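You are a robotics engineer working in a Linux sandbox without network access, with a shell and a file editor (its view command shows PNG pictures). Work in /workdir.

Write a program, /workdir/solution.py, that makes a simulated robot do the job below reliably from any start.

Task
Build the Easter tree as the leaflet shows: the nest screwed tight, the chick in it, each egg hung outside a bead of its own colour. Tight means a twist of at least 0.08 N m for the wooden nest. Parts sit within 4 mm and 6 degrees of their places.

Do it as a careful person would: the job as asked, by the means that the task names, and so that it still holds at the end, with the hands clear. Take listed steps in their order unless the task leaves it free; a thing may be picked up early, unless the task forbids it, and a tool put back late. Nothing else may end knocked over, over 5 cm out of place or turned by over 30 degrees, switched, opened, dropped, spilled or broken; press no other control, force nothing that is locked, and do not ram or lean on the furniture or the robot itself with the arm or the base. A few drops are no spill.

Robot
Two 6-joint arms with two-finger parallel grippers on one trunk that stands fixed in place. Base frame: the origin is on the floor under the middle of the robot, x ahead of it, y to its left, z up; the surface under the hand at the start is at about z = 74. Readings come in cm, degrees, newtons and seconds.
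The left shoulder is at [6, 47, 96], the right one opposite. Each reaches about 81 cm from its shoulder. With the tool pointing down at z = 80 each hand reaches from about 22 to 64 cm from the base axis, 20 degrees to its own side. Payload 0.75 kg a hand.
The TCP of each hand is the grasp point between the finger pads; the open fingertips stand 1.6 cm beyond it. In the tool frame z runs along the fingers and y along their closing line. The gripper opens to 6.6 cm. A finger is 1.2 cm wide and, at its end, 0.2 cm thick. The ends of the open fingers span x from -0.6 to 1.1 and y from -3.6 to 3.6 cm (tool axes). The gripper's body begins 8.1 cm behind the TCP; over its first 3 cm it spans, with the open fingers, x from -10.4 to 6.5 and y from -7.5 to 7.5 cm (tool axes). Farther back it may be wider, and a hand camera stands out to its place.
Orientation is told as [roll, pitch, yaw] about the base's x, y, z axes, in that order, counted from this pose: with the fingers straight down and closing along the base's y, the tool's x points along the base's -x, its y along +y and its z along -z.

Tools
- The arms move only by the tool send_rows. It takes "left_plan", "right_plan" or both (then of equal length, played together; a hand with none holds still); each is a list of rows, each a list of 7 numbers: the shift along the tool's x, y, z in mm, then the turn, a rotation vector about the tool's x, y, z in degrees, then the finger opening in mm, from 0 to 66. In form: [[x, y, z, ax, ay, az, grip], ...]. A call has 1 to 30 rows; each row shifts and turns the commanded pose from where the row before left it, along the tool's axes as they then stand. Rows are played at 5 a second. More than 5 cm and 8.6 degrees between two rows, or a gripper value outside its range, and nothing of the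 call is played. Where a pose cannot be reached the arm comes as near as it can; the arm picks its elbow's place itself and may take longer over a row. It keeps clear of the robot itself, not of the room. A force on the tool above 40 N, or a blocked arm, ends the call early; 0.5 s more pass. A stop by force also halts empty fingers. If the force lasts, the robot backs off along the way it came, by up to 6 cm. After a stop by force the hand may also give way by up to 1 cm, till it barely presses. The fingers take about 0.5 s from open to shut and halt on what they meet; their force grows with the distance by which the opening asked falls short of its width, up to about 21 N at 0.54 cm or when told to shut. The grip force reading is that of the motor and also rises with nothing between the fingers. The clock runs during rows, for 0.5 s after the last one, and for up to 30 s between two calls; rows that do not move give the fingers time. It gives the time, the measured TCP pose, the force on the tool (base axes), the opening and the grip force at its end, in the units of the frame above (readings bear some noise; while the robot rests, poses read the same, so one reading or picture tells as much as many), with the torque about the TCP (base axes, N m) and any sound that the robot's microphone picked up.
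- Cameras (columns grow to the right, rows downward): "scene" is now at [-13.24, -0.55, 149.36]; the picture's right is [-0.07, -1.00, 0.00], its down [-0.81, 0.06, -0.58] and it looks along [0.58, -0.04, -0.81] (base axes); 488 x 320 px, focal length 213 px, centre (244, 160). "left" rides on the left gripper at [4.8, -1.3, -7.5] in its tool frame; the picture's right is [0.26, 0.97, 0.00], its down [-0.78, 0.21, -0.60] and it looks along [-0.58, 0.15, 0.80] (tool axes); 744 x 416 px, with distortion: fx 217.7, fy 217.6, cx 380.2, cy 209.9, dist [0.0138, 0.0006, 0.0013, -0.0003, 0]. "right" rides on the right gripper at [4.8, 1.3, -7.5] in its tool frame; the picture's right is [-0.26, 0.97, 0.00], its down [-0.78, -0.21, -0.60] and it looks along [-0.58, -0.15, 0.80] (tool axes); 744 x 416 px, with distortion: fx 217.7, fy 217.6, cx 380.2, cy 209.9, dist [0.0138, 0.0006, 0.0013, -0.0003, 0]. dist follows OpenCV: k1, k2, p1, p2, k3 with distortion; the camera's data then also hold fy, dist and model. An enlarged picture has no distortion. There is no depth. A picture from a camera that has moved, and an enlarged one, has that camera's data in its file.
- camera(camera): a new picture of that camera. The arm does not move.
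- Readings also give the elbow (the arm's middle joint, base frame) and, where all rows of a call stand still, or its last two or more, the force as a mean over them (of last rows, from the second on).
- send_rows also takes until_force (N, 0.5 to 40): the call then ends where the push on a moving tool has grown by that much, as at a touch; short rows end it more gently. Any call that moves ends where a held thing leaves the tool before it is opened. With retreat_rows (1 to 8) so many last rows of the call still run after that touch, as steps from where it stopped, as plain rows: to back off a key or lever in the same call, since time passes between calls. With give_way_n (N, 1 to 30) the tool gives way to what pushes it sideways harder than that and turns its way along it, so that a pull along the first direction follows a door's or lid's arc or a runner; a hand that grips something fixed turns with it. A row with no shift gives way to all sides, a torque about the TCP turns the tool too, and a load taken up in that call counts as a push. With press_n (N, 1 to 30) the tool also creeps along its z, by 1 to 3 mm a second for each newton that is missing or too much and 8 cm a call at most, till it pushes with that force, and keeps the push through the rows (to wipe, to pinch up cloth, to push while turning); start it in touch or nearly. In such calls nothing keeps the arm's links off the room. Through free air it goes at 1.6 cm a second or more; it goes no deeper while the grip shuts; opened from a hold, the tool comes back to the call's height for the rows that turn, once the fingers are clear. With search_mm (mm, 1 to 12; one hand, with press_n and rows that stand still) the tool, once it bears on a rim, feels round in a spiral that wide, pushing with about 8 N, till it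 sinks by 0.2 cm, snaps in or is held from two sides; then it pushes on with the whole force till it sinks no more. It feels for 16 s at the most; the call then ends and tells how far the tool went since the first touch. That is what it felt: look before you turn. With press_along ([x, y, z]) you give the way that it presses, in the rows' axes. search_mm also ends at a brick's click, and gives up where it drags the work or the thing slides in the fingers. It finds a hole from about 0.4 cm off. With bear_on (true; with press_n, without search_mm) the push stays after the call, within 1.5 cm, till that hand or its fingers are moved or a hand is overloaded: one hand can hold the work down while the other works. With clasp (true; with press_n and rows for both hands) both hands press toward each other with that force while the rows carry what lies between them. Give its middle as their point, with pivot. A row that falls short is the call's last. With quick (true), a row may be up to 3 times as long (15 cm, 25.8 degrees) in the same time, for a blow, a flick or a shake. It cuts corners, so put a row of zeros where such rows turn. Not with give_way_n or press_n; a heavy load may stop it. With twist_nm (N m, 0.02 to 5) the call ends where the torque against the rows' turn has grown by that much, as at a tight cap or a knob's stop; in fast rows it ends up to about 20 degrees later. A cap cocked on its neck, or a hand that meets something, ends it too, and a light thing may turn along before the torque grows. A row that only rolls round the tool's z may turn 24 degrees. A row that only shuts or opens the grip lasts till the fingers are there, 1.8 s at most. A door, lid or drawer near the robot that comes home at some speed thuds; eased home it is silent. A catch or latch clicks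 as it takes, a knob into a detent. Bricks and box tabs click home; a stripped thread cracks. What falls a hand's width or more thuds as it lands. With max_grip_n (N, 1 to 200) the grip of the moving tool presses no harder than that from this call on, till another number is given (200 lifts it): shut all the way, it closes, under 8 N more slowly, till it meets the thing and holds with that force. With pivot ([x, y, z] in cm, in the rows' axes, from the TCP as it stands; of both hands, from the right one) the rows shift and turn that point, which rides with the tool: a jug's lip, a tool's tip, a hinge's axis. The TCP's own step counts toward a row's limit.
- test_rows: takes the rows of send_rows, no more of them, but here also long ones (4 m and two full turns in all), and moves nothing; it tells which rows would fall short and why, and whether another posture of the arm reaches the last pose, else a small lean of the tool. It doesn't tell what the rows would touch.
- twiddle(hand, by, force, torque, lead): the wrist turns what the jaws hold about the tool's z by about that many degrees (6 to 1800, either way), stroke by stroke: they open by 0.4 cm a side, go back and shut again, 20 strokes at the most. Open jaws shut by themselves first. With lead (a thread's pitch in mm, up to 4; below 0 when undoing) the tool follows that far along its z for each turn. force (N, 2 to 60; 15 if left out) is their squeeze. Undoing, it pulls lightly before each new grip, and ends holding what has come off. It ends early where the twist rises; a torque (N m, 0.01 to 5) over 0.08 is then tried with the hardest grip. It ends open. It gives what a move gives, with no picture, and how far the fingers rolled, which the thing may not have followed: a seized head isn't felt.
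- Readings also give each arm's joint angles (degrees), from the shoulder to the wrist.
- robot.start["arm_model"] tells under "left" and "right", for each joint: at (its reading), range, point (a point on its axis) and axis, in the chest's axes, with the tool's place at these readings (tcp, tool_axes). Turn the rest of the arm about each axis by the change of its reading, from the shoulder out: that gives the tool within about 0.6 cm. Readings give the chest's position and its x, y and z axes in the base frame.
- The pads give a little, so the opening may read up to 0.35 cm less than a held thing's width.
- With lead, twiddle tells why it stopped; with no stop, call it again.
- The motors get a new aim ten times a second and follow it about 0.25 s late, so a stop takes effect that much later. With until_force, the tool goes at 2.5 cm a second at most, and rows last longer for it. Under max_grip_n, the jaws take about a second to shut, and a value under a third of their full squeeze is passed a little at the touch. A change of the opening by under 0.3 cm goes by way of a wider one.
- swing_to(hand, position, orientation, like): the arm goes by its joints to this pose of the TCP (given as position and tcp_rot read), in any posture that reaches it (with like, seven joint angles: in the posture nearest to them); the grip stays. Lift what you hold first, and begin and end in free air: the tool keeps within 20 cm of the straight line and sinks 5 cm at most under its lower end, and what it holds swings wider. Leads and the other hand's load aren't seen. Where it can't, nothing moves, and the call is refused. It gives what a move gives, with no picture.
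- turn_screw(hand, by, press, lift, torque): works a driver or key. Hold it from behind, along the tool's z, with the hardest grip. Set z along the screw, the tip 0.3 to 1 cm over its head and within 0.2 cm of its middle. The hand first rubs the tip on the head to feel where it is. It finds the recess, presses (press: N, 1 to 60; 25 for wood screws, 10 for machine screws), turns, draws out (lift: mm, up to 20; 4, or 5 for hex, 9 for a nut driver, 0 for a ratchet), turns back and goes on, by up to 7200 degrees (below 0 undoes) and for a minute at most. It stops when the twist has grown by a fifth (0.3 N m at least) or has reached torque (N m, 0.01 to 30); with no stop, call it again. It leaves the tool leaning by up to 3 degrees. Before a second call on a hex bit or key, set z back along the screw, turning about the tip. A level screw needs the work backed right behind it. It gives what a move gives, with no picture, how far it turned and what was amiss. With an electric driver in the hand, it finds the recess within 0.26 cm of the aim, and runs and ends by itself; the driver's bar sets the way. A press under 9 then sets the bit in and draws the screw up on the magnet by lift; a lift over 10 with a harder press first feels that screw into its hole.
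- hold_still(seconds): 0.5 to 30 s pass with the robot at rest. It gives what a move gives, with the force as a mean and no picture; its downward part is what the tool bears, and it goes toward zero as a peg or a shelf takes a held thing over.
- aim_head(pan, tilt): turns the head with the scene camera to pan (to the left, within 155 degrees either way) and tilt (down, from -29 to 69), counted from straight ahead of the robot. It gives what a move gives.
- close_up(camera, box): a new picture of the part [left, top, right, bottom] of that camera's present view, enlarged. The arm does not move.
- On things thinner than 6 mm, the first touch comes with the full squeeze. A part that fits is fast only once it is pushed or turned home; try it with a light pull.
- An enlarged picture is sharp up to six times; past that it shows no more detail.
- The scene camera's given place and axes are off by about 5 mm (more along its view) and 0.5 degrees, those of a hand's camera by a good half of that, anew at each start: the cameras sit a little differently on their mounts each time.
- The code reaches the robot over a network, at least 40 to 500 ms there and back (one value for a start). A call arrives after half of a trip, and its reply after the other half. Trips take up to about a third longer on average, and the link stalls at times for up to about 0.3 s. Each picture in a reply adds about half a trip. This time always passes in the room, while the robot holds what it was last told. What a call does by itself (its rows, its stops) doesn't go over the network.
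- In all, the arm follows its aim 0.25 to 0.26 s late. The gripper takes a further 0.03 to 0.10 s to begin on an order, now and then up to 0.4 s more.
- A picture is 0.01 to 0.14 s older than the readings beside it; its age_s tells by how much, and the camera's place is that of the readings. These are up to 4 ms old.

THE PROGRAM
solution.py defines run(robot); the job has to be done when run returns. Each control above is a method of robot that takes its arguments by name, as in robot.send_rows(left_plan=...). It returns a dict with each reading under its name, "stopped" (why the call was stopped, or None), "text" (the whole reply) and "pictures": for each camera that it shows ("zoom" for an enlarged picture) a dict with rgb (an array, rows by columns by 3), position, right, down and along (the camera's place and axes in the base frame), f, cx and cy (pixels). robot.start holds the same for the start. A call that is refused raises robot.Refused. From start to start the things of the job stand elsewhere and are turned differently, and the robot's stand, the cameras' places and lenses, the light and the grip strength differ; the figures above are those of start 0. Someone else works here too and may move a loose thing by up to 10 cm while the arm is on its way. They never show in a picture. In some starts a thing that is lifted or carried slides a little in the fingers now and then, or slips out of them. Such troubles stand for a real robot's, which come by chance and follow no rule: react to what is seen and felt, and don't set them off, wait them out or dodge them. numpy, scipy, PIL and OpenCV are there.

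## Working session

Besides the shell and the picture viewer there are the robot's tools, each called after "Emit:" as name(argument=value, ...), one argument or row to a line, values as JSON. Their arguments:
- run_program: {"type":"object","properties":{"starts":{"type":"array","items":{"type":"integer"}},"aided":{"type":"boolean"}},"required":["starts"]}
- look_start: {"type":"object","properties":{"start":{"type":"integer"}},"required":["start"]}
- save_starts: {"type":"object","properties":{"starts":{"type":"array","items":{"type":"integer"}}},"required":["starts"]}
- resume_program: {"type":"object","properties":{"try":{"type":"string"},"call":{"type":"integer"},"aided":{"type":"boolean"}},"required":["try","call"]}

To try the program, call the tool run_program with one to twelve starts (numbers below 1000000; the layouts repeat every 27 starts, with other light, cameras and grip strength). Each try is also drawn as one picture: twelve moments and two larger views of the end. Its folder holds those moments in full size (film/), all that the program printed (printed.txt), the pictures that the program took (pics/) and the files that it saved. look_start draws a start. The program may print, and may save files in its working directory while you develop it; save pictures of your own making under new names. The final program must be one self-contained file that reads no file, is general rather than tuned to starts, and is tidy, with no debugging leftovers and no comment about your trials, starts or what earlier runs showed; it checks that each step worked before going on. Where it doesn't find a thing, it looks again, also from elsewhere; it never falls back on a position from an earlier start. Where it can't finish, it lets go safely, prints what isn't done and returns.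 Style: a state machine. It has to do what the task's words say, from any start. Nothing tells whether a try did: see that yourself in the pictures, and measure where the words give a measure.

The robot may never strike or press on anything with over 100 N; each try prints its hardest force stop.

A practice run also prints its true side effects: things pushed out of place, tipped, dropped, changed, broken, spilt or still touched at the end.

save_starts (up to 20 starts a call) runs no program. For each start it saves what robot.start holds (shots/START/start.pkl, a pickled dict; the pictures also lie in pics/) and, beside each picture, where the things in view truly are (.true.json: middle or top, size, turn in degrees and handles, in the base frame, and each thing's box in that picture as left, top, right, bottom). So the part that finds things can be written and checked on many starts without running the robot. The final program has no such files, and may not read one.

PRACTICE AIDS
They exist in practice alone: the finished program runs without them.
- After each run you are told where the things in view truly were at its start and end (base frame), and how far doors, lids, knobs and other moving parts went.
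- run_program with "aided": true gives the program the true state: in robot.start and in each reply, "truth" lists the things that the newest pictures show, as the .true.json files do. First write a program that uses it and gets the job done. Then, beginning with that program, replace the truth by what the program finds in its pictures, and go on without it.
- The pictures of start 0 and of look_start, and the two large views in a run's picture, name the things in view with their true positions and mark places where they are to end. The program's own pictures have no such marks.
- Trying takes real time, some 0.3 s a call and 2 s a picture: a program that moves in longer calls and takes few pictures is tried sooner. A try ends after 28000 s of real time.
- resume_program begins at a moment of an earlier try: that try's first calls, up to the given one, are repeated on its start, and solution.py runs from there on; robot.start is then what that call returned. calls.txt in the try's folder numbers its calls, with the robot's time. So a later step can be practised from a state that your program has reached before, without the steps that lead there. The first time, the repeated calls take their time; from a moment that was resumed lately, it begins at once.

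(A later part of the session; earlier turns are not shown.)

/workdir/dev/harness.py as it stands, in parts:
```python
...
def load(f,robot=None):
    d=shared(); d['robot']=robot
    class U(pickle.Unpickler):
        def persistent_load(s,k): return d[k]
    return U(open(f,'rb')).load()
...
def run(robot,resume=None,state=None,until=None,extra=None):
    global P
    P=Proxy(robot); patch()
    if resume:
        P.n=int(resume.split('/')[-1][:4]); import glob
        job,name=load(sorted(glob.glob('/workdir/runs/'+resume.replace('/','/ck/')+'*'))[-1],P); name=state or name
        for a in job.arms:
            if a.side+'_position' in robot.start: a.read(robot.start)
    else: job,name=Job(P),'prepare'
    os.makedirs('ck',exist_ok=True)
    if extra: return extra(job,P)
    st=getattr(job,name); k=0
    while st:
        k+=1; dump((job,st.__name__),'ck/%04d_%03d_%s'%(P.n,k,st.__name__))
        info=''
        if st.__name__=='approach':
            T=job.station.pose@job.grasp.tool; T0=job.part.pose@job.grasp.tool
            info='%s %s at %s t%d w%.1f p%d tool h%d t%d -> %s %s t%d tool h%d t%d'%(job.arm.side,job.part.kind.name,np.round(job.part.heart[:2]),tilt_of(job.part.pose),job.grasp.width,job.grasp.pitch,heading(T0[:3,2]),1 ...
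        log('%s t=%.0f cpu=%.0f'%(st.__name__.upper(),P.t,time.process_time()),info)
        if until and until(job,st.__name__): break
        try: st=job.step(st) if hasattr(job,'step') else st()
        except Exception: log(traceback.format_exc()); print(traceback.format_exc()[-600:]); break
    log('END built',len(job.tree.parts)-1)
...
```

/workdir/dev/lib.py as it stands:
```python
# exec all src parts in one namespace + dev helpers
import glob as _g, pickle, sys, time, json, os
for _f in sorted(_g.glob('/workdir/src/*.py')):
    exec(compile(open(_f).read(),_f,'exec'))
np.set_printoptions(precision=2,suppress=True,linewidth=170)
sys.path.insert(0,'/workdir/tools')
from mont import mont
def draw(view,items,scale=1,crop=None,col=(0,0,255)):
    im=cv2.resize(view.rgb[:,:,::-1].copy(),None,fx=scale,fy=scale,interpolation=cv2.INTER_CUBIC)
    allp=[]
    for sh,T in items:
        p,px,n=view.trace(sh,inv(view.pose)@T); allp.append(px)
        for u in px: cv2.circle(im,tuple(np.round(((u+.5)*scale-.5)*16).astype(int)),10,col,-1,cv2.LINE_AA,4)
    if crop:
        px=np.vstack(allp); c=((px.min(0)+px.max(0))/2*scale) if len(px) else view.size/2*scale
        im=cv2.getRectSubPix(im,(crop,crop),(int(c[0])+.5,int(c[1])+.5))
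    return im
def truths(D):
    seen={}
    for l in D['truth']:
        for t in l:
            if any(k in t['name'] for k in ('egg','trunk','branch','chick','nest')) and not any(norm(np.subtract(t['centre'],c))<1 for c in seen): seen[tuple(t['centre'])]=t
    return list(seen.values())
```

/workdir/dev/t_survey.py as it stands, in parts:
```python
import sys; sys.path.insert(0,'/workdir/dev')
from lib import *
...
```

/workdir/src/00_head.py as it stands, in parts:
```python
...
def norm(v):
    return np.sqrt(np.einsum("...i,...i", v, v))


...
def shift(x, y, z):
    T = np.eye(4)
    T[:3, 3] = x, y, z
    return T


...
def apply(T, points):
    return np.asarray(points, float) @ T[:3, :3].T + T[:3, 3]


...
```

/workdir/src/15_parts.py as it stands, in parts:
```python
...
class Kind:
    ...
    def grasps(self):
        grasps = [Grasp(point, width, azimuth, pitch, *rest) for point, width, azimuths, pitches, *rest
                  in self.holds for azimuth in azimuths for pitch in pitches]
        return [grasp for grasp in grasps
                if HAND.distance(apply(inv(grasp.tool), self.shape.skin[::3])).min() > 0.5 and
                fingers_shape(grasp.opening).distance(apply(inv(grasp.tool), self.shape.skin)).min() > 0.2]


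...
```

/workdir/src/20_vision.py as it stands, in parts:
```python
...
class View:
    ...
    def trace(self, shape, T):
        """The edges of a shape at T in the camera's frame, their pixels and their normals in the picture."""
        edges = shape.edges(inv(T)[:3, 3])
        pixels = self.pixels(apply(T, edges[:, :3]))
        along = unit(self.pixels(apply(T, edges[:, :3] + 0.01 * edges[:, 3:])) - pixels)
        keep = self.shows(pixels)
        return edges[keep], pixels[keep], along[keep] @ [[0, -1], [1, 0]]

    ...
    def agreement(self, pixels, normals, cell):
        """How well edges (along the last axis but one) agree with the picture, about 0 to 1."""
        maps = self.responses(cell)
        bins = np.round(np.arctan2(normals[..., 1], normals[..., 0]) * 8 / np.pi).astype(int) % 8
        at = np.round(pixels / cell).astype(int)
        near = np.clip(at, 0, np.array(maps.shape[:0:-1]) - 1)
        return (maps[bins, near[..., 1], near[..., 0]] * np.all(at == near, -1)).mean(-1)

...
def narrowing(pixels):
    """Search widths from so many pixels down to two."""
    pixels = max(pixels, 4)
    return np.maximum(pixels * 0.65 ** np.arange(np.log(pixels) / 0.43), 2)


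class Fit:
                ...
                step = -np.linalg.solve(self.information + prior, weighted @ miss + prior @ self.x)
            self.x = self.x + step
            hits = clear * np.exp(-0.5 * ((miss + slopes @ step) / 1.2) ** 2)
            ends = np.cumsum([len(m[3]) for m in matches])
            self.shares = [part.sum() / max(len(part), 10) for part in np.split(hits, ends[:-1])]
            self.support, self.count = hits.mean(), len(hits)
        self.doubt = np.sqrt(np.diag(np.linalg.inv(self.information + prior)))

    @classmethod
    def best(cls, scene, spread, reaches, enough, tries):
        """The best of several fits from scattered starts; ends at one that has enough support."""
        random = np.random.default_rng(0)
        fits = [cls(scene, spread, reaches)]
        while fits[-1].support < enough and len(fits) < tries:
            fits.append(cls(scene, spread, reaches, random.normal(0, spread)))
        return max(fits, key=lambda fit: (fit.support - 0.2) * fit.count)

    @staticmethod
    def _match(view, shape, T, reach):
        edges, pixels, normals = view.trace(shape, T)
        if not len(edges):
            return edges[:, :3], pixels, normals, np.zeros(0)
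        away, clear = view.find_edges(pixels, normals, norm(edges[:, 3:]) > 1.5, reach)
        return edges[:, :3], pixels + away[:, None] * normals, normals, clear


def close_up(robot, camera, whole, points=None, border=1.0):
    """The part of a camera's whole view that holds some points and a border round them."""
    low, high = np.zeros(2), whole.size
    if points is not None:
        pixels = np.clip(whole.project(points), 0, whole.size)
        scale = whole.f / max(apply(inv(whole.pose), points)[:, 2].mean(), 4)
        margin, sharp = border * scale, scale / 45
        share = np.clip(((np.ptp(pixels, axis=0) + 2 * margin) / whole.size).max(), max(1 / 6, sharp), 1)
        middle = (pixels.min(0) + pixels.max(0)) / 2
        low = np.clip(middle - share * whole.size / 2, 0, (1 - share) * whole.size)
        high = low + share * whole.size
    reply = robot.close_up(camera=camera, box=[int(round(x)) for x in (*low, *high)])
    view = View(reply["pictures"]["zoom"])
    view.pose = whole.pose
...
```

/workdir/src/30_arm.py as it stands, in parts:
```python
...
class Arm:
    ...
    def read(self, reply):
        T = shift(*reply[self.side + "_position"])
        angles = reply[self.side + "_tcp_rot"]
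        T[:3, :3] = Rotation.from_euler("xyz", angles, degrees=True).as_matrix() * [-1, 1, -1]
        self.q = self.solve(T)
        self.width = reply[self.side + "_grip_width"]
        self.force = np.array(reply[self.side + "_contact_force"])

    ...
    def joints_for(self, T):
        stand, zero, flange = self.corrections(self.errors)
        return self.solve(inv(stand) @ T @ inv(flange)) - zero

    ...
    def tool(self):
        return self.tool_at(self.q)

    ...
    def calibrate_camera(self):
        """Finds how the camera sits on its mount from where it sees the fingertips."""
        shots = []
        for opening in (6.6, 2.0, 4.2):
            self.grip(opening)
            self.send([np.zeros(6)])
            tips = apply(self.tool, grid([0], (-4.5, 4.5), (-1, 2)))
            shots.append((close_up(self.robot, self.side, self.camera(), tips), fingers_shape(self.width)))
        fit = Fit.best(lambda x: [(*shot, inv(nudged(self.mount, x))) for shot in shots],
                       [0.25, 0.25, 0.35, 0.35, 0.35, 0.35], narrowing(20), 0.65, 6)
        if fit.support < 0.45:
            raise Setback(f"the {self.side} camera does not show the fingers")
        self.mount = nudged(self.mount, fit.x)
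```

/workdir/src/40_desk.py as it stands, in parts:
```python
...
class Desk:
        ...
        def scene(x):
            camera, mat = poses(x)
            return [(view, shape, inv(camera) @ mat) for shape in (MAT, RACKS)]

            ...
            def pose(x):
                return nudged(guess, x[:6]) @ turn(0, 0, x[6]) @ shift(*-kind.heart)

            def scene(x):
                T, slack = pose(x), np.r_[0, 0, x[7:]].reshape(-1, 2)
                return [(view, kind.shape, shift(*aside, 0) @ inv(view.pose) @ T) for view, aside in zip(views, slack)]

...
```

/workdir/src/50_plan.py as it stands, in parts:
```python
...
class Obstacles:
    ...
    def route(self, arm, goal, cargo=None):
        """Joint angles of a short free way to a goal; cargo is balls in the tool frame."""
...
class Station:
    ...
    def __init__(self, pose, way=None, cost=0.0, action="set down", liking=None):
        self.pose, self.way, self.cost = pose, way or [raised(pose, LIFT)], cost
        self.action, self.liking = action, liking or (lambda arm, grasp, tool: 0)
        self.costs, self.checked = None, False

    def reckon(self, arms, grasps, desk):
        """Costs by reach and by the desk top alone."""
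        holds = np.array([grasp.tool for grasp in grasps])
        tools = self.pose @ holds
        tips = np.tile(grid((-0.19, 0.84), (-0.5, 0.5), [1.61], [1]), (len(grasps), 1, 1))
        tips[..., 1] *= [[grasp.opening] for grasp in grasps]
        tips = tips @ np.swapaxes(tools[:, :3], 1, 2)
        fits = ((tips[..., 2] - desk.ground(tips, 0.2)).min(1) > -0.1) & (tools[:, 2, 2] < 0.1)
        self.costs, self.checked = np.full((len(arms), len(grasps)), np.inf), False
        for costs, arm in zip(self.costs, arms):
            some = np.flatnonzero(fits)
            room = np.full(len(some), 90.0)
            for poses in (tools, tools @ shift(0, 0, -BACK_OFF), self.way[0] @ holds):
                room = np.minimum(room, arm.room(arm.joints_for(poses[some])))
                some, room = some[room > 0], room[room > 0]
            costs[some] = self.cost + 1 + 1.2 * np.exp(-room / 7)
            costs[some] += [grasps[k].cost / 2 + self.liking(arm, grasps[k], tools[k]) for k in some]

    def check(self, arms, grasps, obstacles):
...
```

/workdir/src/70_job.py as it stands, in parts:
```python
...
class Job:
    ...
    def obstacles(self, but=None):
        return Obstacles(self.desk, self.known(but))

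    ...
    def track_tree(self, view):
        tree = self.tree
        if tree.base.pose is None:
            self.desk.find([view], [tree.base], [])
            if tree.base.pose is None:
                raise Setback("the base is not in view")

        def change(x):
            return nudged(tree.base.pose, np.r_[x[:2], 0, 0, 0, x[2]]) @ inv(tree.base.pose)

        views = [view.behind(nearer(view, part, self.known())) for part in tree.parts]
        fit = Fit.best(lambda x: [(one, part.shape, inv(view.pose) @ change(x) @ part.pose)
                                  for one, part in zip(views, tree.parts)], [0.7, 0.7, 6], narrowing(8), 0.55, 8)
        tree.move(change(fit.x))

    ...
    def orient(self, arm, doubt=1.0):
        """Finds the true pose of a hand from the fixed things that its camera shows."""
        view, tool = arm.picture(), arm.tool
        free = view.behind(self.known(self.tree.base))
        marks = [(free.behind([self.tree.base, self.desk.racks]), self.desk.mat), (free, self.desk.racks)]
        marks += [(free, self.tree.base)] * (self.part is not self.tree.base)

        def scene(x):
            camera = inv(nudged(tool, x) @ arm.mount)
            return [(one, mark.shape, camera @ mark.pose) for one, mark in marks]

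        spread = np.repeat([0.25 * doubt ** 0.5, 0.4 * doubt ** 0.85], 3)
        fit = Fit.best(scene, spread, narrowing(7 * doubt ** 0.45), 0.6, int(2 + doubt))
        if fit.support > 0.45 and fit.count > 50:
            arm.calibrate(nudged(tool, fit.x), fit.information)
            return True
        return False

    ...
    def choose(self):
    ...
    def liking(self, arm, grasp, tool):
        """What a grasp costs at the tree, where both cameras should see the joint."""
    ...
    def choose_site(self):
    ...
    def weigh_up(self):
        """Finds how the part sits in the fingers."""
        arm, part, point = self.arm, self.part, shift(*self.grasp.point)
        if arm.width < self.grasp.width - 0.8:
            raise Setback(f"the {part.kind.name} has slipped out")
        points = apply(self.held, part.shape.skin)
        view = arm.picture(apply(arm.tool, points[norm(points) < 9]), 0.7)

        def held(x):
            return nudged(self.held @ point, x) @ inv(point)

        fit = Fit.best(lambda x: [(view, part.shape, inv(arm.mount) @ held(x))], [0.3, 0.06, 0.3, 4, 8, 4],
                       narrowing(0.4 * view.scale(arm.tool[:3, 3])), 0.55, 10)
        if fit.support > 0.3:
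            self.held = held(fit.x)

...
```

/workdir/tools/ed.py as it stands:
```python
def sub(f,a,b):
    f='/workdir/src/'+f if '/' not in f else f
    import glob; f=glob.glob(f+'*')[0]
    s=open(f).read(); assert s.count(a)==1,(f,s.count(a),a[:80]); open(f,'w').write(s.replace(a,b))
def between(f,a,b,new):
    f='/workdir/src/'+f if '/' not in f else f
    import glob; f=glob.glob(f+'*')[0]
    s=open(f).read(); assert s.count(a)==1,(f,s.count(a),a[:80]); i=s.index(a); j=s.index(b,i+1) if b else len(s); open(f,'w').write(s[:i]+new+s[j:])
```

```bash
cd /workdir && cut -c1-230 runs/015_start0/log.txt
```

```text
0 PREPARE t=0 cpu=0 
10    fit calibrate_camera sup 0.78 n 691 [0.8 0.8 0.7] [ 0.07 -0.16  0.05  0.2  -0.07 -0.15]
20    fit calibrate_camera sup 0.87 n 691 [0.9 0.9 0.9] [-0.01  0.06 -0.25  0.06  0.03  0.29]
21    < aim_head {'pan': -5, 'tilt': 52} None 
30 SURVEY t=20 cpu=1 
38    find base [ 46. -12.] t0 m60
38    fit track_tree sup 0.78 n 489  [-0.   -0.   -0.03]
38    find longest branch [28.  3.] t0 m36; long branch [ 28. -27.] t0 m34; short branch [34.  3.] t0 m28; shortest branch [ 34. -27.] t0 m23; chick [54.  7.] t0 m7; pink egg [ 50. -55.] t0 m14; pink egg [ 61. -58.] t0 m12; blue e
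38 CALIBRATE t=20 cpu=18 
40    fit orient sup 0.71 n 806 [0.5 0.8 0.7] [-0.09  0.21 -0.1   0.84 -0.79 -1.4 ]
42    fit orient sup 0.76 n 624 [0.7 0.8 0.8] [-0.03 -0.12 -0.21  0.13 -0.43 -0.33]
44    fit orient sup 0.92 n 261 [1.  0.9 0. ] [-0.17  0.11  0.14 -0.42  0.01  0.1 ]
46    fit orient sup 0.70 n 610 [0.6 0.8 0.8] [ 0.33 -0.03  0.14 -0.07  0.65  0.04]
48    fit orient sup 0.90 n 200 [0.9 0.  0.8] [-0.06 -0.01 -0.13  0.17 -0.1  -0.11]
50    fit orient sup 0.82 n 733 [0.7 0.9 0.8] [-0.14  0.09  0.11 -0.16  0.   -0.15]
53    fit orient sup 0.39 n 928 [0.6 0.1 0.4] [-0.66 -0.05 -0.09 -2.64  0.98 -0.96]
55    fit orient sup 0.61 n 663 [0.8 0.3 0.8] [-0.41  0.52 -0.37 -0.11  1.76  0.  ]
57    fit orient sup 0.81 n 819 [0.9 0.8 0.8] [ 0.83  0.54  0.58 -1.28 -1.64  0.3 ]
59    fit orient sup 0.73 n 271 [0.7 0.  0.7] [-0.17 -0.13  0.04 -0.29  0.08  0.01]
61    fit orient sup 0.94 n 184 [1.  0.  0.9] [-0.16  0.1  -0.03  0.33 -0.23  0.04]
63    fit orient sup 0.58 n 996 [0.8 0.7 0.3] [ 0.01 -0.06 -0.03  0.07 -0.24 -0.02]
64 CHOOSE t=93 cpu=21 
64 CHOOSE_SITE t=93 cpu=21 
```

```bash
cd /workdir && python3 - <<'EOF'
exec(open('/workdir/tools/ed.py').read())
between('20','    @classmethod\n    def best','    @staticmethod\n    def _match','''    @classmethod
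    def best(cls, scene, spread, reaches, enough=0.7):
        """A fit from zero or, where that has not enough support, the best from some likely starts."""
        fits = [cls(scene, spread, reaches)]
        for seed in range(3):
            if fits[-1].support < enough and fits[0].count:
                start = cls._likely_start(scene, np.asarray(spread), int(np.clip(reaches[0] / 2, 3, 7)), seed)
                fits.append(cls(scene, spread, reaches[1:], start))
        return max(fits, key=lambda fit: (fit.support - 0.2) * fit.count)

    @staticmethod
    def _likely_start(scene, spread, cell, seed):
        """Of many random x, bred for a few rounds, the one whose edges agree best with the pictures."""
        scenes = [scene(x) for x in np.vstack([0 * spread, np.diag(0.01 * spread)])]
        traces = []
        for k, (view, shape, T) in enumerate(scenes[0]):
            edges, pixels, normals = (values[::5] for values in view.trace(shape, T))
            if len(edges):
                slopes = [100 * (view.pixels(apply(moved[k][2], edges[:, :3])) - pixels) for moved in scenes[1:]]
                traces.append((view, pixels, normals, np.array(slopes)))
        random = np.random.default_rng(seed)
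        trials = np.zeros((1, len(spread)))
        for scatter, kept in ((1.2, 30), (0.3, 10), (0.12, 1)):
            trials = np.repeat(trials, 1500 // len(trials), 0)
            trials += random.normal(0, scatter, trials.shape)
            score = sum(len(pixels) * view.agreement(pixels + np.tensordot(trials, slopes, 1), normals, cell)
                        for view, pixels, normals, slopes in traces) - 0.05 * norm(trials) ** 2
            trials = trials[np.argsort(-score)[:kept]]
        return trials[0] * spread

''')
sub('30','narrowing(20), 0.65, 6)','narrowing(20))')
sub('70','narrowing(8), 0.55, 8)','narrowing(8), 0.6)')
sub('70','narrowing(7 * doubt ** 0.45), 0.6, int(2 + doubt))','narrowing(7 * doubt ** 0.3), 0.7 if doubt == 1 else 0.9)')
sub('70','), 0.55, 10)','), 0.6)')
sub('70',"if fit.support > 0.45 and fit.count > 50","if fit.support > 0.5 and fit.count > 50")
sub('50','action, liking or (lambda arm, grasp, tool: 0)','action, liking')
sub('50','''            costs[some] += [grasps[k].cost / 2 + self.liking(arm, grasps[k], tools[k]) for k in some]
''','''            costs[some] += [grasps[k].cost / 2 for k in some]
            if self.liking:
                costs[some] += [self.liking(arm, grasps[k], tools[k]) for k in some]
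''')
EOF
cat > dev/offline.py <<'EOF'
# run states offline from a checkpoint until the first robot call
import sys,os; sys.path.insert(0,'/workdir/dev')
import harness,glob
from harness import *
def ck(name):
    f=sorted(glob.glob('/workdir/runs/'+name.replace('/','/ck/')+'*'))
    f=[x for x in f if os.path.getsize(x)>0]
    for x in f[::-1]:
        try: return load(x)
        except Exception as e: pass
EOF
python3 -c "
import sys; sys.path.insert(0,'dev')
from offline import *
j,s=ck('015_start0/0064'); t=time.time(); print(j.choose_site(),time.time()-t,j.station.pose,j.grasp.pitch); j.tree.base.pose=j.station.pose; print(j.choose(),time.time()-t)
print(j.obstacles().route(j.arm,j.arm.joints_for(j.part.pose@j.grasp.tool@shift(0,0,-7))),time.time()-t)"
```

```text
<bound method Job.approach of <lib.Job object at 0x7f4bf496ca50>> 3.2212977409362793 [[  0.15  -0.99  -0.01  42.15]
 [  0.99   0.15   0.   -13.91]
 [ -0.    -0.01   1.    74.61]
 [  0.     0.     0.     1.  ]] -15
<bound method Job.choose_site of <lib.Job object at 0x7f4bf496ca50>> 3.221564531326294
[[ 37.08  25.25  96.09  12.82  49.33 -54.04]] 3.305661678314209
```

Emit:
run_program(
  starts=[0],
  aided=true,
)

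```text
start 0: the program ran to its end; ended at 141 s after 96 calls; force stops 0; side effects: et trunk is still touched; picture: runs/016_start0/film.png
truly, at the start (base frame, cm): long trunk piece middle [32.6, -13.4, 79.2], turned -16.0 degrees; longest branch middle [27.7, 3.0, 75.7], turned -90.0 degrees; hanging egg middle [61.1, -58.6, 77.1], turned -33.0 degrees; hanging egg middle [50.6, -55.0, 77.1], turned 101.0 degrees; short trunk piece middle [42.9, 29.2, 77.1], turned -84.0 degrees; long branch middle [27.7, -27.0, 75.7], turned -90.0 degrees; hanging egg middle [45.3, -50.6, 77.7], turned -101.0 degrees; hanging egg middle [39.1, -30.0, 77.7], turned -37.0 degrees; short trunk piece middle [42.1, 2.0, 77.7], turned 161.0 degrees; short branch middle [34.0, 3.0, 75.7], turned -90.0 degrees; hanging egg middle [34.3, -47.3, 77.7], turned 116.0 degrees; hanging egg middle [33.1, -40.8, 77.7], turned -19.0 degrees; studded trunk piece middle [67.2, 25.2, 76.7], turned -97.0 degrees; shortest branch middle [34.0, -27.0, 75.7], turned -90.0 degrees; hanging egg middle [39.9, -49.7, 77.7], turned 36.0 degrees; hanging egg middle [55.3, -38.1, 77.7], turned -160.0 degrees
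truly, at the end (base frame, cm): long trunk piece middle [42.0, -13.7, 84.3], turned 81.0 degrees; longest branch middle [27.7, 3.0, 75.7], turned -90.0 degrees; hanging egg middle [61.1, -58.6, 77.1], turned -33.0 degrees; hanging egg middle [50.6, -55.0, 77.1], turned 101.0 degrees; short trunk piece middle [42.9, 29.2, 77.1], turned -84.0 degrees; long branch middle [27.7, -27.0, 75.7], turned -90.0 degrees; hanging egg middle [45.3, -50.6, 77.7], turned -101.0 degrees; hanging egg middle [39.1, -30.0, 77.7], turned -37.0 degrees; short trunk piece middle [42.1, 2.0, 77.7], turned 161.0 degrees; short branch middle [34.0, 3.0, 75.7], turned -90.0 degrees; hanging egg middle [34.3, -47.3, 77.7], turned 116.0 degrees; hanging egg middle [33.1, -40.8, 77.7], turned -19.0 degrees; studded trunk piece middle [67.2, 25.2, 76.7], turned -97.0 degrees; shortest branch middle [34.0, -27.0, 75.7], turned -90.0 degrees; hanging egg middle [39.9, -49.7, 77.7], turned 36.0 degrees; hanging egg middle [55.3, -38.1, 77.7], turned -160.0 degrees
```

```bash
cd /workdir && cut -c1-200 runs/016_start0/log.txt | tail -n +16
```

```text
53    fit orient sup 0.40 n 926 [0.6 0.1 0.5] [-0.68 -0.05 -0.07 -2.57  0.85 -0.97]
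55    fit orient sup 0.60 n 666 [0.8 0.3 0.7] [-0.42  0.51 -0.37 -0.07  1.78 -0.06]
57    fit orient sup 0.81 n 797 [0.9 0.8 0.7] [ 0.79  0.56  0.56 -1.29 -1.64  0.39]
59    fit orient sup 0.72 n 270 [0.7 0.  0.7] [-0.12 -0.11  0.04 -0.23  0.07  0.08]
61    fit orient sup 0.96 n 179 [1.  0.  0.9] [-0.14  0.08 -0.01  0.27 -0.25  0.01]
63    fit orient sup 0.59 n 1003 [0.8 0.7 0.3] [-0.   -0.04 -0.05  0.1  -0.19 -0.01]
64 CHOOSE t=96 cpu=24 
64 CHOOSE_SITE t=96 cpu=24 
64 APPROACH t=96 cpu=26 right base at [ 46. -12.] t0 w1.4 p-15 tool h45 t15 -> slide [ 42. -14.] t0 tool h78 t14
66    fit orient sup 0.62 n 166 [0.6 0.9] [-0.07  0.05  0.08  0.06 -0.15 -0.01]
67    fit locate base sup 0.84 [-0.07 -0.01  0.15 -0.05  0.29  0.46]
67 TAKE t=102 cpu=27 
69    fit locate base sup 0.82 [-0.01  0.   -0.01  0.08  0.01 -0.44]
72 SLIDE t=108 cpu=27 
77 SURVEY t=117 cpu=27 
86    fit track_tree sup 0.77 n 441  [ 0.1  -0.04  0.33]
86 CHOOSE t=121 cpu=28 
86 CHOOSE_SITE t=121 cpu=28 
86 CHOOSE t=121 cpu=28 
86 APPROACH t=121 cpu=29 right long trunk piece at [ 33. -13.] t0 w1.4 p-45 tool h-14 t45 -> seat [ 42. -14.] t0 tool h81 t45
88    fit orient sup 0.80 n 736 [0.9 0.8 0.8] [-0.16  0.02 -0.16  0.03 -0.18 -0.02]
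89    fit locate long trunk piece sup 0.81 [ 0.01 -0.03 -0.12 -0.14 -0.37 -0.58]
89 TAKE t=128 cpu=29 
91    fit locate long trunk piece sup 0.73 [ 0.06 -0.01 -0.05 -0.02 -0.07 -0.55]
94 CARRY t=134 cpu=29 
95    fit weigh_up sup 0.66 n 191  [-0.16 -0.    0.03 -0.88  1.84 -0.25]
96 SEAT t=141 cpu=30 
96 END built 0
```

```bash
cd /workdir && ls -la src dev tools && wc -l src/*.py
```

```text
dev:
total 36
drwxr-xr-x  3 agent agent 4096 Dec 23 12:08 .
drwxr-xr-x 10 agent agent 4096 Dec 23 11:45 ..
drwxr-xr-x  2 agent agent 4096 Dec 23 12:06 __pycache__
-rw-r--r--  1 agent agent 5153 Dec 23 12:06 harness.py
-rw-r--r--  1 agent agent 3949 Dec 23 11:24 kin0.py
-rw-r--r--  1 agent agent 1145 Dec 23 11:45 lib.py
-rw-r--r--  1 agent agent  373 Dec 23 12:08 offline.py
-rw-r--r--  1 agent agent 1872 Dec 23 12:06 t_survey.py

src:
total 100
drwxr-xr-x  2 agent agent  4096 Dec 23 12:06 .
drwxr-xr-x 10 agent agent  4096 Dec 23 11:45 ..
-rw-r--r--  1 agent agent  2945 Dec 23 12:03 00_head.py
-rw-r--r--  1 agent agent  9348 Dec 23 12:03 10_shapes.py
-rw-r--r--  1 agent agent  6726 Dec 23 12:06 15_parts.py
-rw-r--r--  1 agent agent 15788 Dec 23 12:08 20_vision.py
-rw-r--r--  1 agent agent 11434 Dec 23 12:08 30_arm.py
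-rw-r--r--  1 agent agent  9259 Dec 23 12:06 40_desk.py
-rw-r--r--  1 agent agent  7927 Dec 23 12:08 50_plan.py
-rw-r--r--  1 agent agent  2490 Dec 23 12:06 60_tree.py
-rw-r--r--  1 agent agent 15888 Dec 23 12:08 70_job.py

tools:
total 20
drwxr-xr-x  3 agent agent 4096 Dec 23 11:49 .
drwxr-xr-x 10 agent agent 4096 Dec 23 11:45 ..
drwxr-xr-x  2 agent agent 4096 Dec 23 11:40 __pycache__
-rw-r--r--  1 agent agent  462 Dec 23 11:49 ed.py
-rw-r--r--  1 agent agent  763 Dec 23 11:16 mont.py
  127 src/00_head.py
  230 src/10_shapes.py
  133 src/15_parts.py
  300 src/20_vision.py
  237 src/30_arm.py
  169 src/40_desk.py
  170 src/50_plan.py
   53 src/60_tree.py
  331 src/70_job.py
 1750 total
```

```bash
cd /workdir && cat src/00_head.py src/10_shapes.py
```

```text
"""Builds the Easter tree of the leaflet. Lengths are in cm, angles in degrees."""
import copy
import functools
import itertools

import cv2
import numpy as np
from scipy.sparse.csgraph import dijkstra
from scipy.spatial import cKDTree
from scipy.spatial.transform import Rotation

# ---------------------------------------------------------------- geometry

UP = np.array([0.0, 0.0, 1.0])


def unit(v):
    v = np.asarray(v, float)
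    return v / np.maximum(norm(v), 1e-12)[..., None]


def norm(v):
    return np.sqrt(np.einsum("...i,...i", v, v))


def wrap(angle, period=360.0):
    return (angle + period / 2) % period - period / 2


def heading(v):
    return np.degrees(np.arctan2(v[1], v[0]))


def level(angle):
    """Horizontal unit vector(s) of a heading."""
    a = np.radians(angle)
    return np.stack([np.cos(a), np.sin(a), 0 * a], -1)


def shift(x, y, z):
    T = np.eye(4)
    T[:3, 3] = x, y, z
    return T


def turn(x, y, z):
    """Pose of a rotation vector."""
    T = np.eye(4)
    T[:3, :3] = cv2.Rodrigues(np.radians([float(x), float(y), float(z)]))[0]
    return T


def motion(x):
    """Pose of three shifts and a rotation vector."""
    T = turn(*x[3:6])
    T[:3, 3] = x[:3]
    return T


def inv(T):
    out = np.eye(4)
    out[:3, :3] = T[:3, :3].T
    out[:3, 3] = -out[:3, :3] @ T[:3, 3]
    return out


def apply(T, points):
    return np.asarray(points, float) @ T[:3, :3].T + T[:3, 3]


def rotvec(T):
    return Rotation.from_matrix(T[:3, :3]).as_rotvec(degrees=True)


def nudged(T, x):
    """T shifted along and turned about the outer axes, round its own origin."""
    out = turn(*x[3:6]) @ T
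    out[:3, 3] = T[:3, 3] + x[:3]
    return out


def offset(A, B):
    """The nudge that takes pose A to pose B."""
    return np.r_[B[:3, 3] - A[:3, 3], rotvec(B[:3, :3] @ A[:3, :3].T)]


def raised(T, height):
    return shift(0, 0, height) @ T


def angle_between(a, b):
    return np.degrees(np.arccos(np.clip(np.sum(unit(a) * unit(b), -1), -1, 1)))


def tilt_of(T):
    return angle_between(T[:3, 2], UP)


def frame(origin, z, y):
    """Pose with the given z axis, and its y axis as near to y as can be."""
    T = shift(*origin)
    T[:3, 2] = unit(z)
    T[:3, 0] = unit(np.cross(y, z))
    T[:3, 1] = np.cross(T[:3, 2], T[:3, 0])
    return T


def spaced(a, b, step):
    """Points at the middles of equal pieces of the line from a to b."""
    a, b = np.asarray(a, float), np.asarray(b, float)
    n = max(1, int(round(norm(b - a) / step)))
    return a + np.outer((np.arange(n) + 0.5) / n, b - a)


def thinned(points, gap):
    """Those of the points that keep a gap from the ones kept before them."""
    keep = np.ones(len(points), bool)
    for k, near in enumerate(cKDTree(points).query_ball_point(points, gap)):
        if keep[k]:
            keep[near], keep[k] = False, True
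    return points[keep]


def grid(*axes):
    return np.array(list(itertools.product(*axes)), float)


# ---------------------------------------------------------------- shapes
# A solid gives its signed distance, its sharp edges and the outline of its round
# sides from an eye. Edges are rows of a point and a tangent; a tangent of double
# length marks an edge that is known to be lighter on its left.

NO_EDGES = np.zeros((0, 6))


def line_edge(a, b, step):
    points = spaced(a, b, step)
    return np.c_[points, np.tile(unit(np.subtract(b, a)), (len(points), 1))]


def circle_edge(radius, z, step):
    angles = np.linspace(0, 360, max(8, int(2 * np.pi * radius / step)), endpoint=False)
    return np.c_[radius * level(angles) + z * UP, level(angles + 90)]


class Box:
    def __init__(self, low, high):
        self.low, self.high = np.array(low, float), np.array(high, float)

    def distance(self, p):
        d = np.maximum(self.low - p, p - self.high)
        return norm(np.maximum(d, 0)) + np.minimum(d.max(-1), 0)

    def creases(self, step):
        corners = list(itertools.product(*zip(self.low, self.high)))
        return np.vstack([line_edge(a, b, step) for a, b in itertools.combinations(corners, 2)
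                          if np.count_nonzero(np.subtract(a, b)) == 1])

    def outline(self, eye, step):
        return NO_EDGES


def square(width, bottom, top):
    return Box((-width / 2, -width / 2, bottom), (width / 2, width / 2, top))


class Wedge:
    """A box that narrows along z; each section is (z, low x, high x, low y, high y)."""

    def __init__(self, sections):
        self.sections = np.array(sections, float)
        self.corners = np.array([[(x0, y0, z), (x0, y1, z), (x1, y1, z), (x1, y0, z)]
                                 for z, x0, x1, y0, y1 in sections])

    def distance(self, p):
        heights = self.sections[:, 0]
        x0, x1, y0, y1 = (np.interp(p[..., 2], heights, column) for column in self.sections.T[1:])
        x, y, z = np.moveaxis(p, -1, 0)
        return np.max([x0 - x, x - x1, y0 - y, y - y1, heights[0] - z, z - heights[-1]], 0)

    def creases(self, step):
        root, tip = self.corners[-2:]
        lines = list(zip(root, tip)) + list(zip(tip, np.roll(tip, 1, 0)))
        return np.vstack([line_edge(a, b, step) for a, b in lines])

    def outline(self, eye, step):
        return NO_EDGES


class Lathe:
    """Turned about an upright axis; the profile is (radius, z) from the bottom up."""

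    def __init__(self, profile, rims=(0, -1), at=(0, 0)):
        self.profile, self.rims, self.at = np.array(profile, float), rims, np.array([*at, 0.0])

    def distance(self, p):
        radii, heights = self.profile.T
        side = norm(p[..., :2] - self.at[:2]) - np.interp(p[..., 2], heights, radii)
        end = np.maximum(heights[0] - p[..., 2], p[..., 2] - heights[-1])
        return np.where((side > 0) & (end > 0), np.hypot(side, end), np.maximum(side, end))

    def creases(self, step):
        rims = [circle_edge(*self.profile[i], step) for i in self.rims]
        return np.vstack([NO_EDGES] + rims) + np.r_[self.at, 0, 0, 0]

    def outline(self, eye, step):
        eye = eye - self.at
        edges = [NO_EDGES]
        for (r0, z0), (r1, z1) in zip(self.profile, self.profile[1:]):
            cosine = (r0 + (r1 - r0) / (z1 - z0) * (eye[2] - z0)) / max(norm(eye[:2]), 1e-6)
            if abs(cosine) < 1:
                spread = np.degrees(np.arccos(cosine))
                for way in level(heading(eye) + np.array([-spread, spread])):
                    edges.append(line_edge(r0 * way + z0 * UP, r1 * way + z1 * UP, step))
        return np.vstack(edges) + np.r_[self.at, 0, 0, 0]


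def cylinder(radius, bottom, top, **options):
    return Lathe([(radius, bottom), (radius, top)], **options)


class Ball:
    """An ellipsoid; with a taper it narrows toward the top like an egg, and bands run round it."""

    def __init__(self, centre, radii, taper=0.0, bands=()):
        self.centre, self.radii, self.taper = np.array(centre, float), np.ones(3) * radii, taper
        self.bands = np.array(bands)

    def distance(self, p):
        q = (p - self.centre) / self.radii
        q[..., :2] /= 1 - self.taper * np.clip(q[..., 2:], -1, 1)
        return (norm(q) - 1) * self.radii.min()

    def creases(self, step):
        z = (self.bands - self.centre[2]) / self.radii[2]
        radii = self.radii[0] * np.sqrt(1 - z * z) * (1 - self.taper * z)
        return np.vstack([NO_EDGES] + [circle_edge(radius, height, 1.5 * step) * np.repeat([1, way], 3)
                                       for radius, height, way in zip(radii, self.bands, itertools.cycle((2, -2)))])

    def outline(self, eye, step):
        e = (eye - self.centre) / self.radii
        d = max(norm(e), 1.01)
        n = max(8, int(2 * np.pi * self.radii.mean() / step))
        circle = np.sqrt(1 - d ** -2) * level(np.arange(n) * 360 / n) + UP / d
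        q = apply(frame((0, 0, 0), e, (0.3, 0.9, 0.01)), circle)
        q[:, :2] *= 1 - self.taper * q[:, 2:]
        points = q * self.radii + self.centre
        return np.c_[points, unit(np.roll(points, 1, 0) - np.roll(points, -1, 0))]


class Rod:
    def __init__(self, a, b, radius):
        self.a, self.b, self.radius = np.array(a, float), np.array(b, float), radius

    def distance(self, p):
        way = self.b - self.a
        share = np.clip((p - self.a) @ way / (way @ way), 0, 1)
        return norm(p - self.a - share[..., None] * way) - self.radius

    def creases(self, step):
        return NO_EDGES

    def spine(self, step):
        return line_edge(self.a, self.b, step)

    def outline(self, eye, step):
        spine = self.spine(step)
        side = self.radius * unit(np.cross(spine[:, 3:], spine[:, :3] - eye))
        side = np.c_[side, 0 * side]
        return np.vstack([spine + side, spine - side])


class Hoop(Rod):
    """A wire ring in the y-z plane."""

    def __init__(self, height, span, radius):
        super().__init__(height * UP, height * UP, radius)
        self.span = span

    def distance(self, p):
        q = p - self.a
        return np.hypot(norm(q[..., 1:]) - self.span, q[..., 0]) - self.radius

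    def spine(self, step):
        return circle_edge(self.span, 0, step)[:, [2, 0, 1, 5, 3, 4]] + np.r_[self.a, 0, 0, 0]


class Shape:
    """Solids joined, less some hollows."""

    SIGHT = np.array([0.12, 0.25, 0.45, 0.7, 1.0, 1.4, 1.9, 2.6, 3.4, 4.4, 5.6, 7.0])

    def __init__(self, solids, hollows=(), step=0.25):
        self.solids, self.hollows, self.step = solids, hollows, step
        self.corners = [s.creases(step) for s in solids]
        creases = np.vstack(self.corners + [s.creases(step) for s in hollows])
        self.creases = creases[np.abs(self.distance(creases[:, :3])) < 0.03]

    def distance(self, p):
        d = np.min([s.distance(p) for s in self.solids], 0)
        for hollow in self.hollows:
            d = np.maximum(d, -hollow.distance(p))
        return d

    def edges(self, eye):
        """The edges that show from the eye."""
        edges = np.vstack([self.creases] + [s.outline(eye, self.step) for s in self.solids])
        points = edges[:, None, :3]
        sight = points + self.SIGHT[:, None] * unit(eye - points)
        return edges[self.distance(sight).min(1) > -0.015]

    def hulls(self, eye):
        """For each bulky solid, points whose convex hull covers it as seen from the eye."""
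        return [np.vstack([corners, solid.outline(eye, self.step)])[:, :3]
                for solid, corners in zip(self.solids, self.corners) if not isinstance(solid, Hoop)]

    def lattice(self, step):
        """Points that fill the box round the shape."""
        points = np.vstack([self.edges(100 * eye + 1)[:, :3] for eye in np.vstack([np.eye(3), -np.eye(3)])])
        middle, counts = (points.min(0) + points.max(0)) / 2, np.ceil(np.ptp(points, axis=0) / 2 / step)
        return middle + step * np.stack(np.meshgrid(*(np.arange(-n, n + 1) for n in counts)), -1).reshape(-1, 3)

    def core(self):
        """Some points well inside."""
        points = self.lattice(0.2)
        return thinned(points[self.distance(points) < -0.17], 0.7)

    def skin(self):
        """Points all over the surface."""
        points = self.lattice(self.step)
        points = points[np.abs(self.distance(points)) < self.step] + 1e-3
        for _ in range(2):
            slope = np.stack([self.distance(points + e) - self.distance(points - e) for e in 1e-4 * np.eye(3)], 1)
            points = points - self.distance(points)[:, None] * unit(slope)
        return thinned(np.vstack([self.creases[:, :3], points]), 2 * self.step)

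    def cover(self, slack):
        """Rows of centre and radius of balls that hold the shape and stand out by the slack at most."""
        centres = self.lattice(max(slack / 2, 0.2))
        radii = slack - self.distance(centres)
        centres, radii = centres[radii > slack], radii[radii > slack]
        holds = np.array([norm(self.skin - centre) < radius for centre, radius in zip(centres, radii)])
        balls = []
        while holds.any():
            best = holds.sum(1).argmax()
            balls.append([*centres[best], radii[best]])
            holds = holds[:, ~holds[best]]
        return np.array(balls)


class Thing:
    def __init__(self, shape, pose):
        self.shape, self.pose = shape, pose
```

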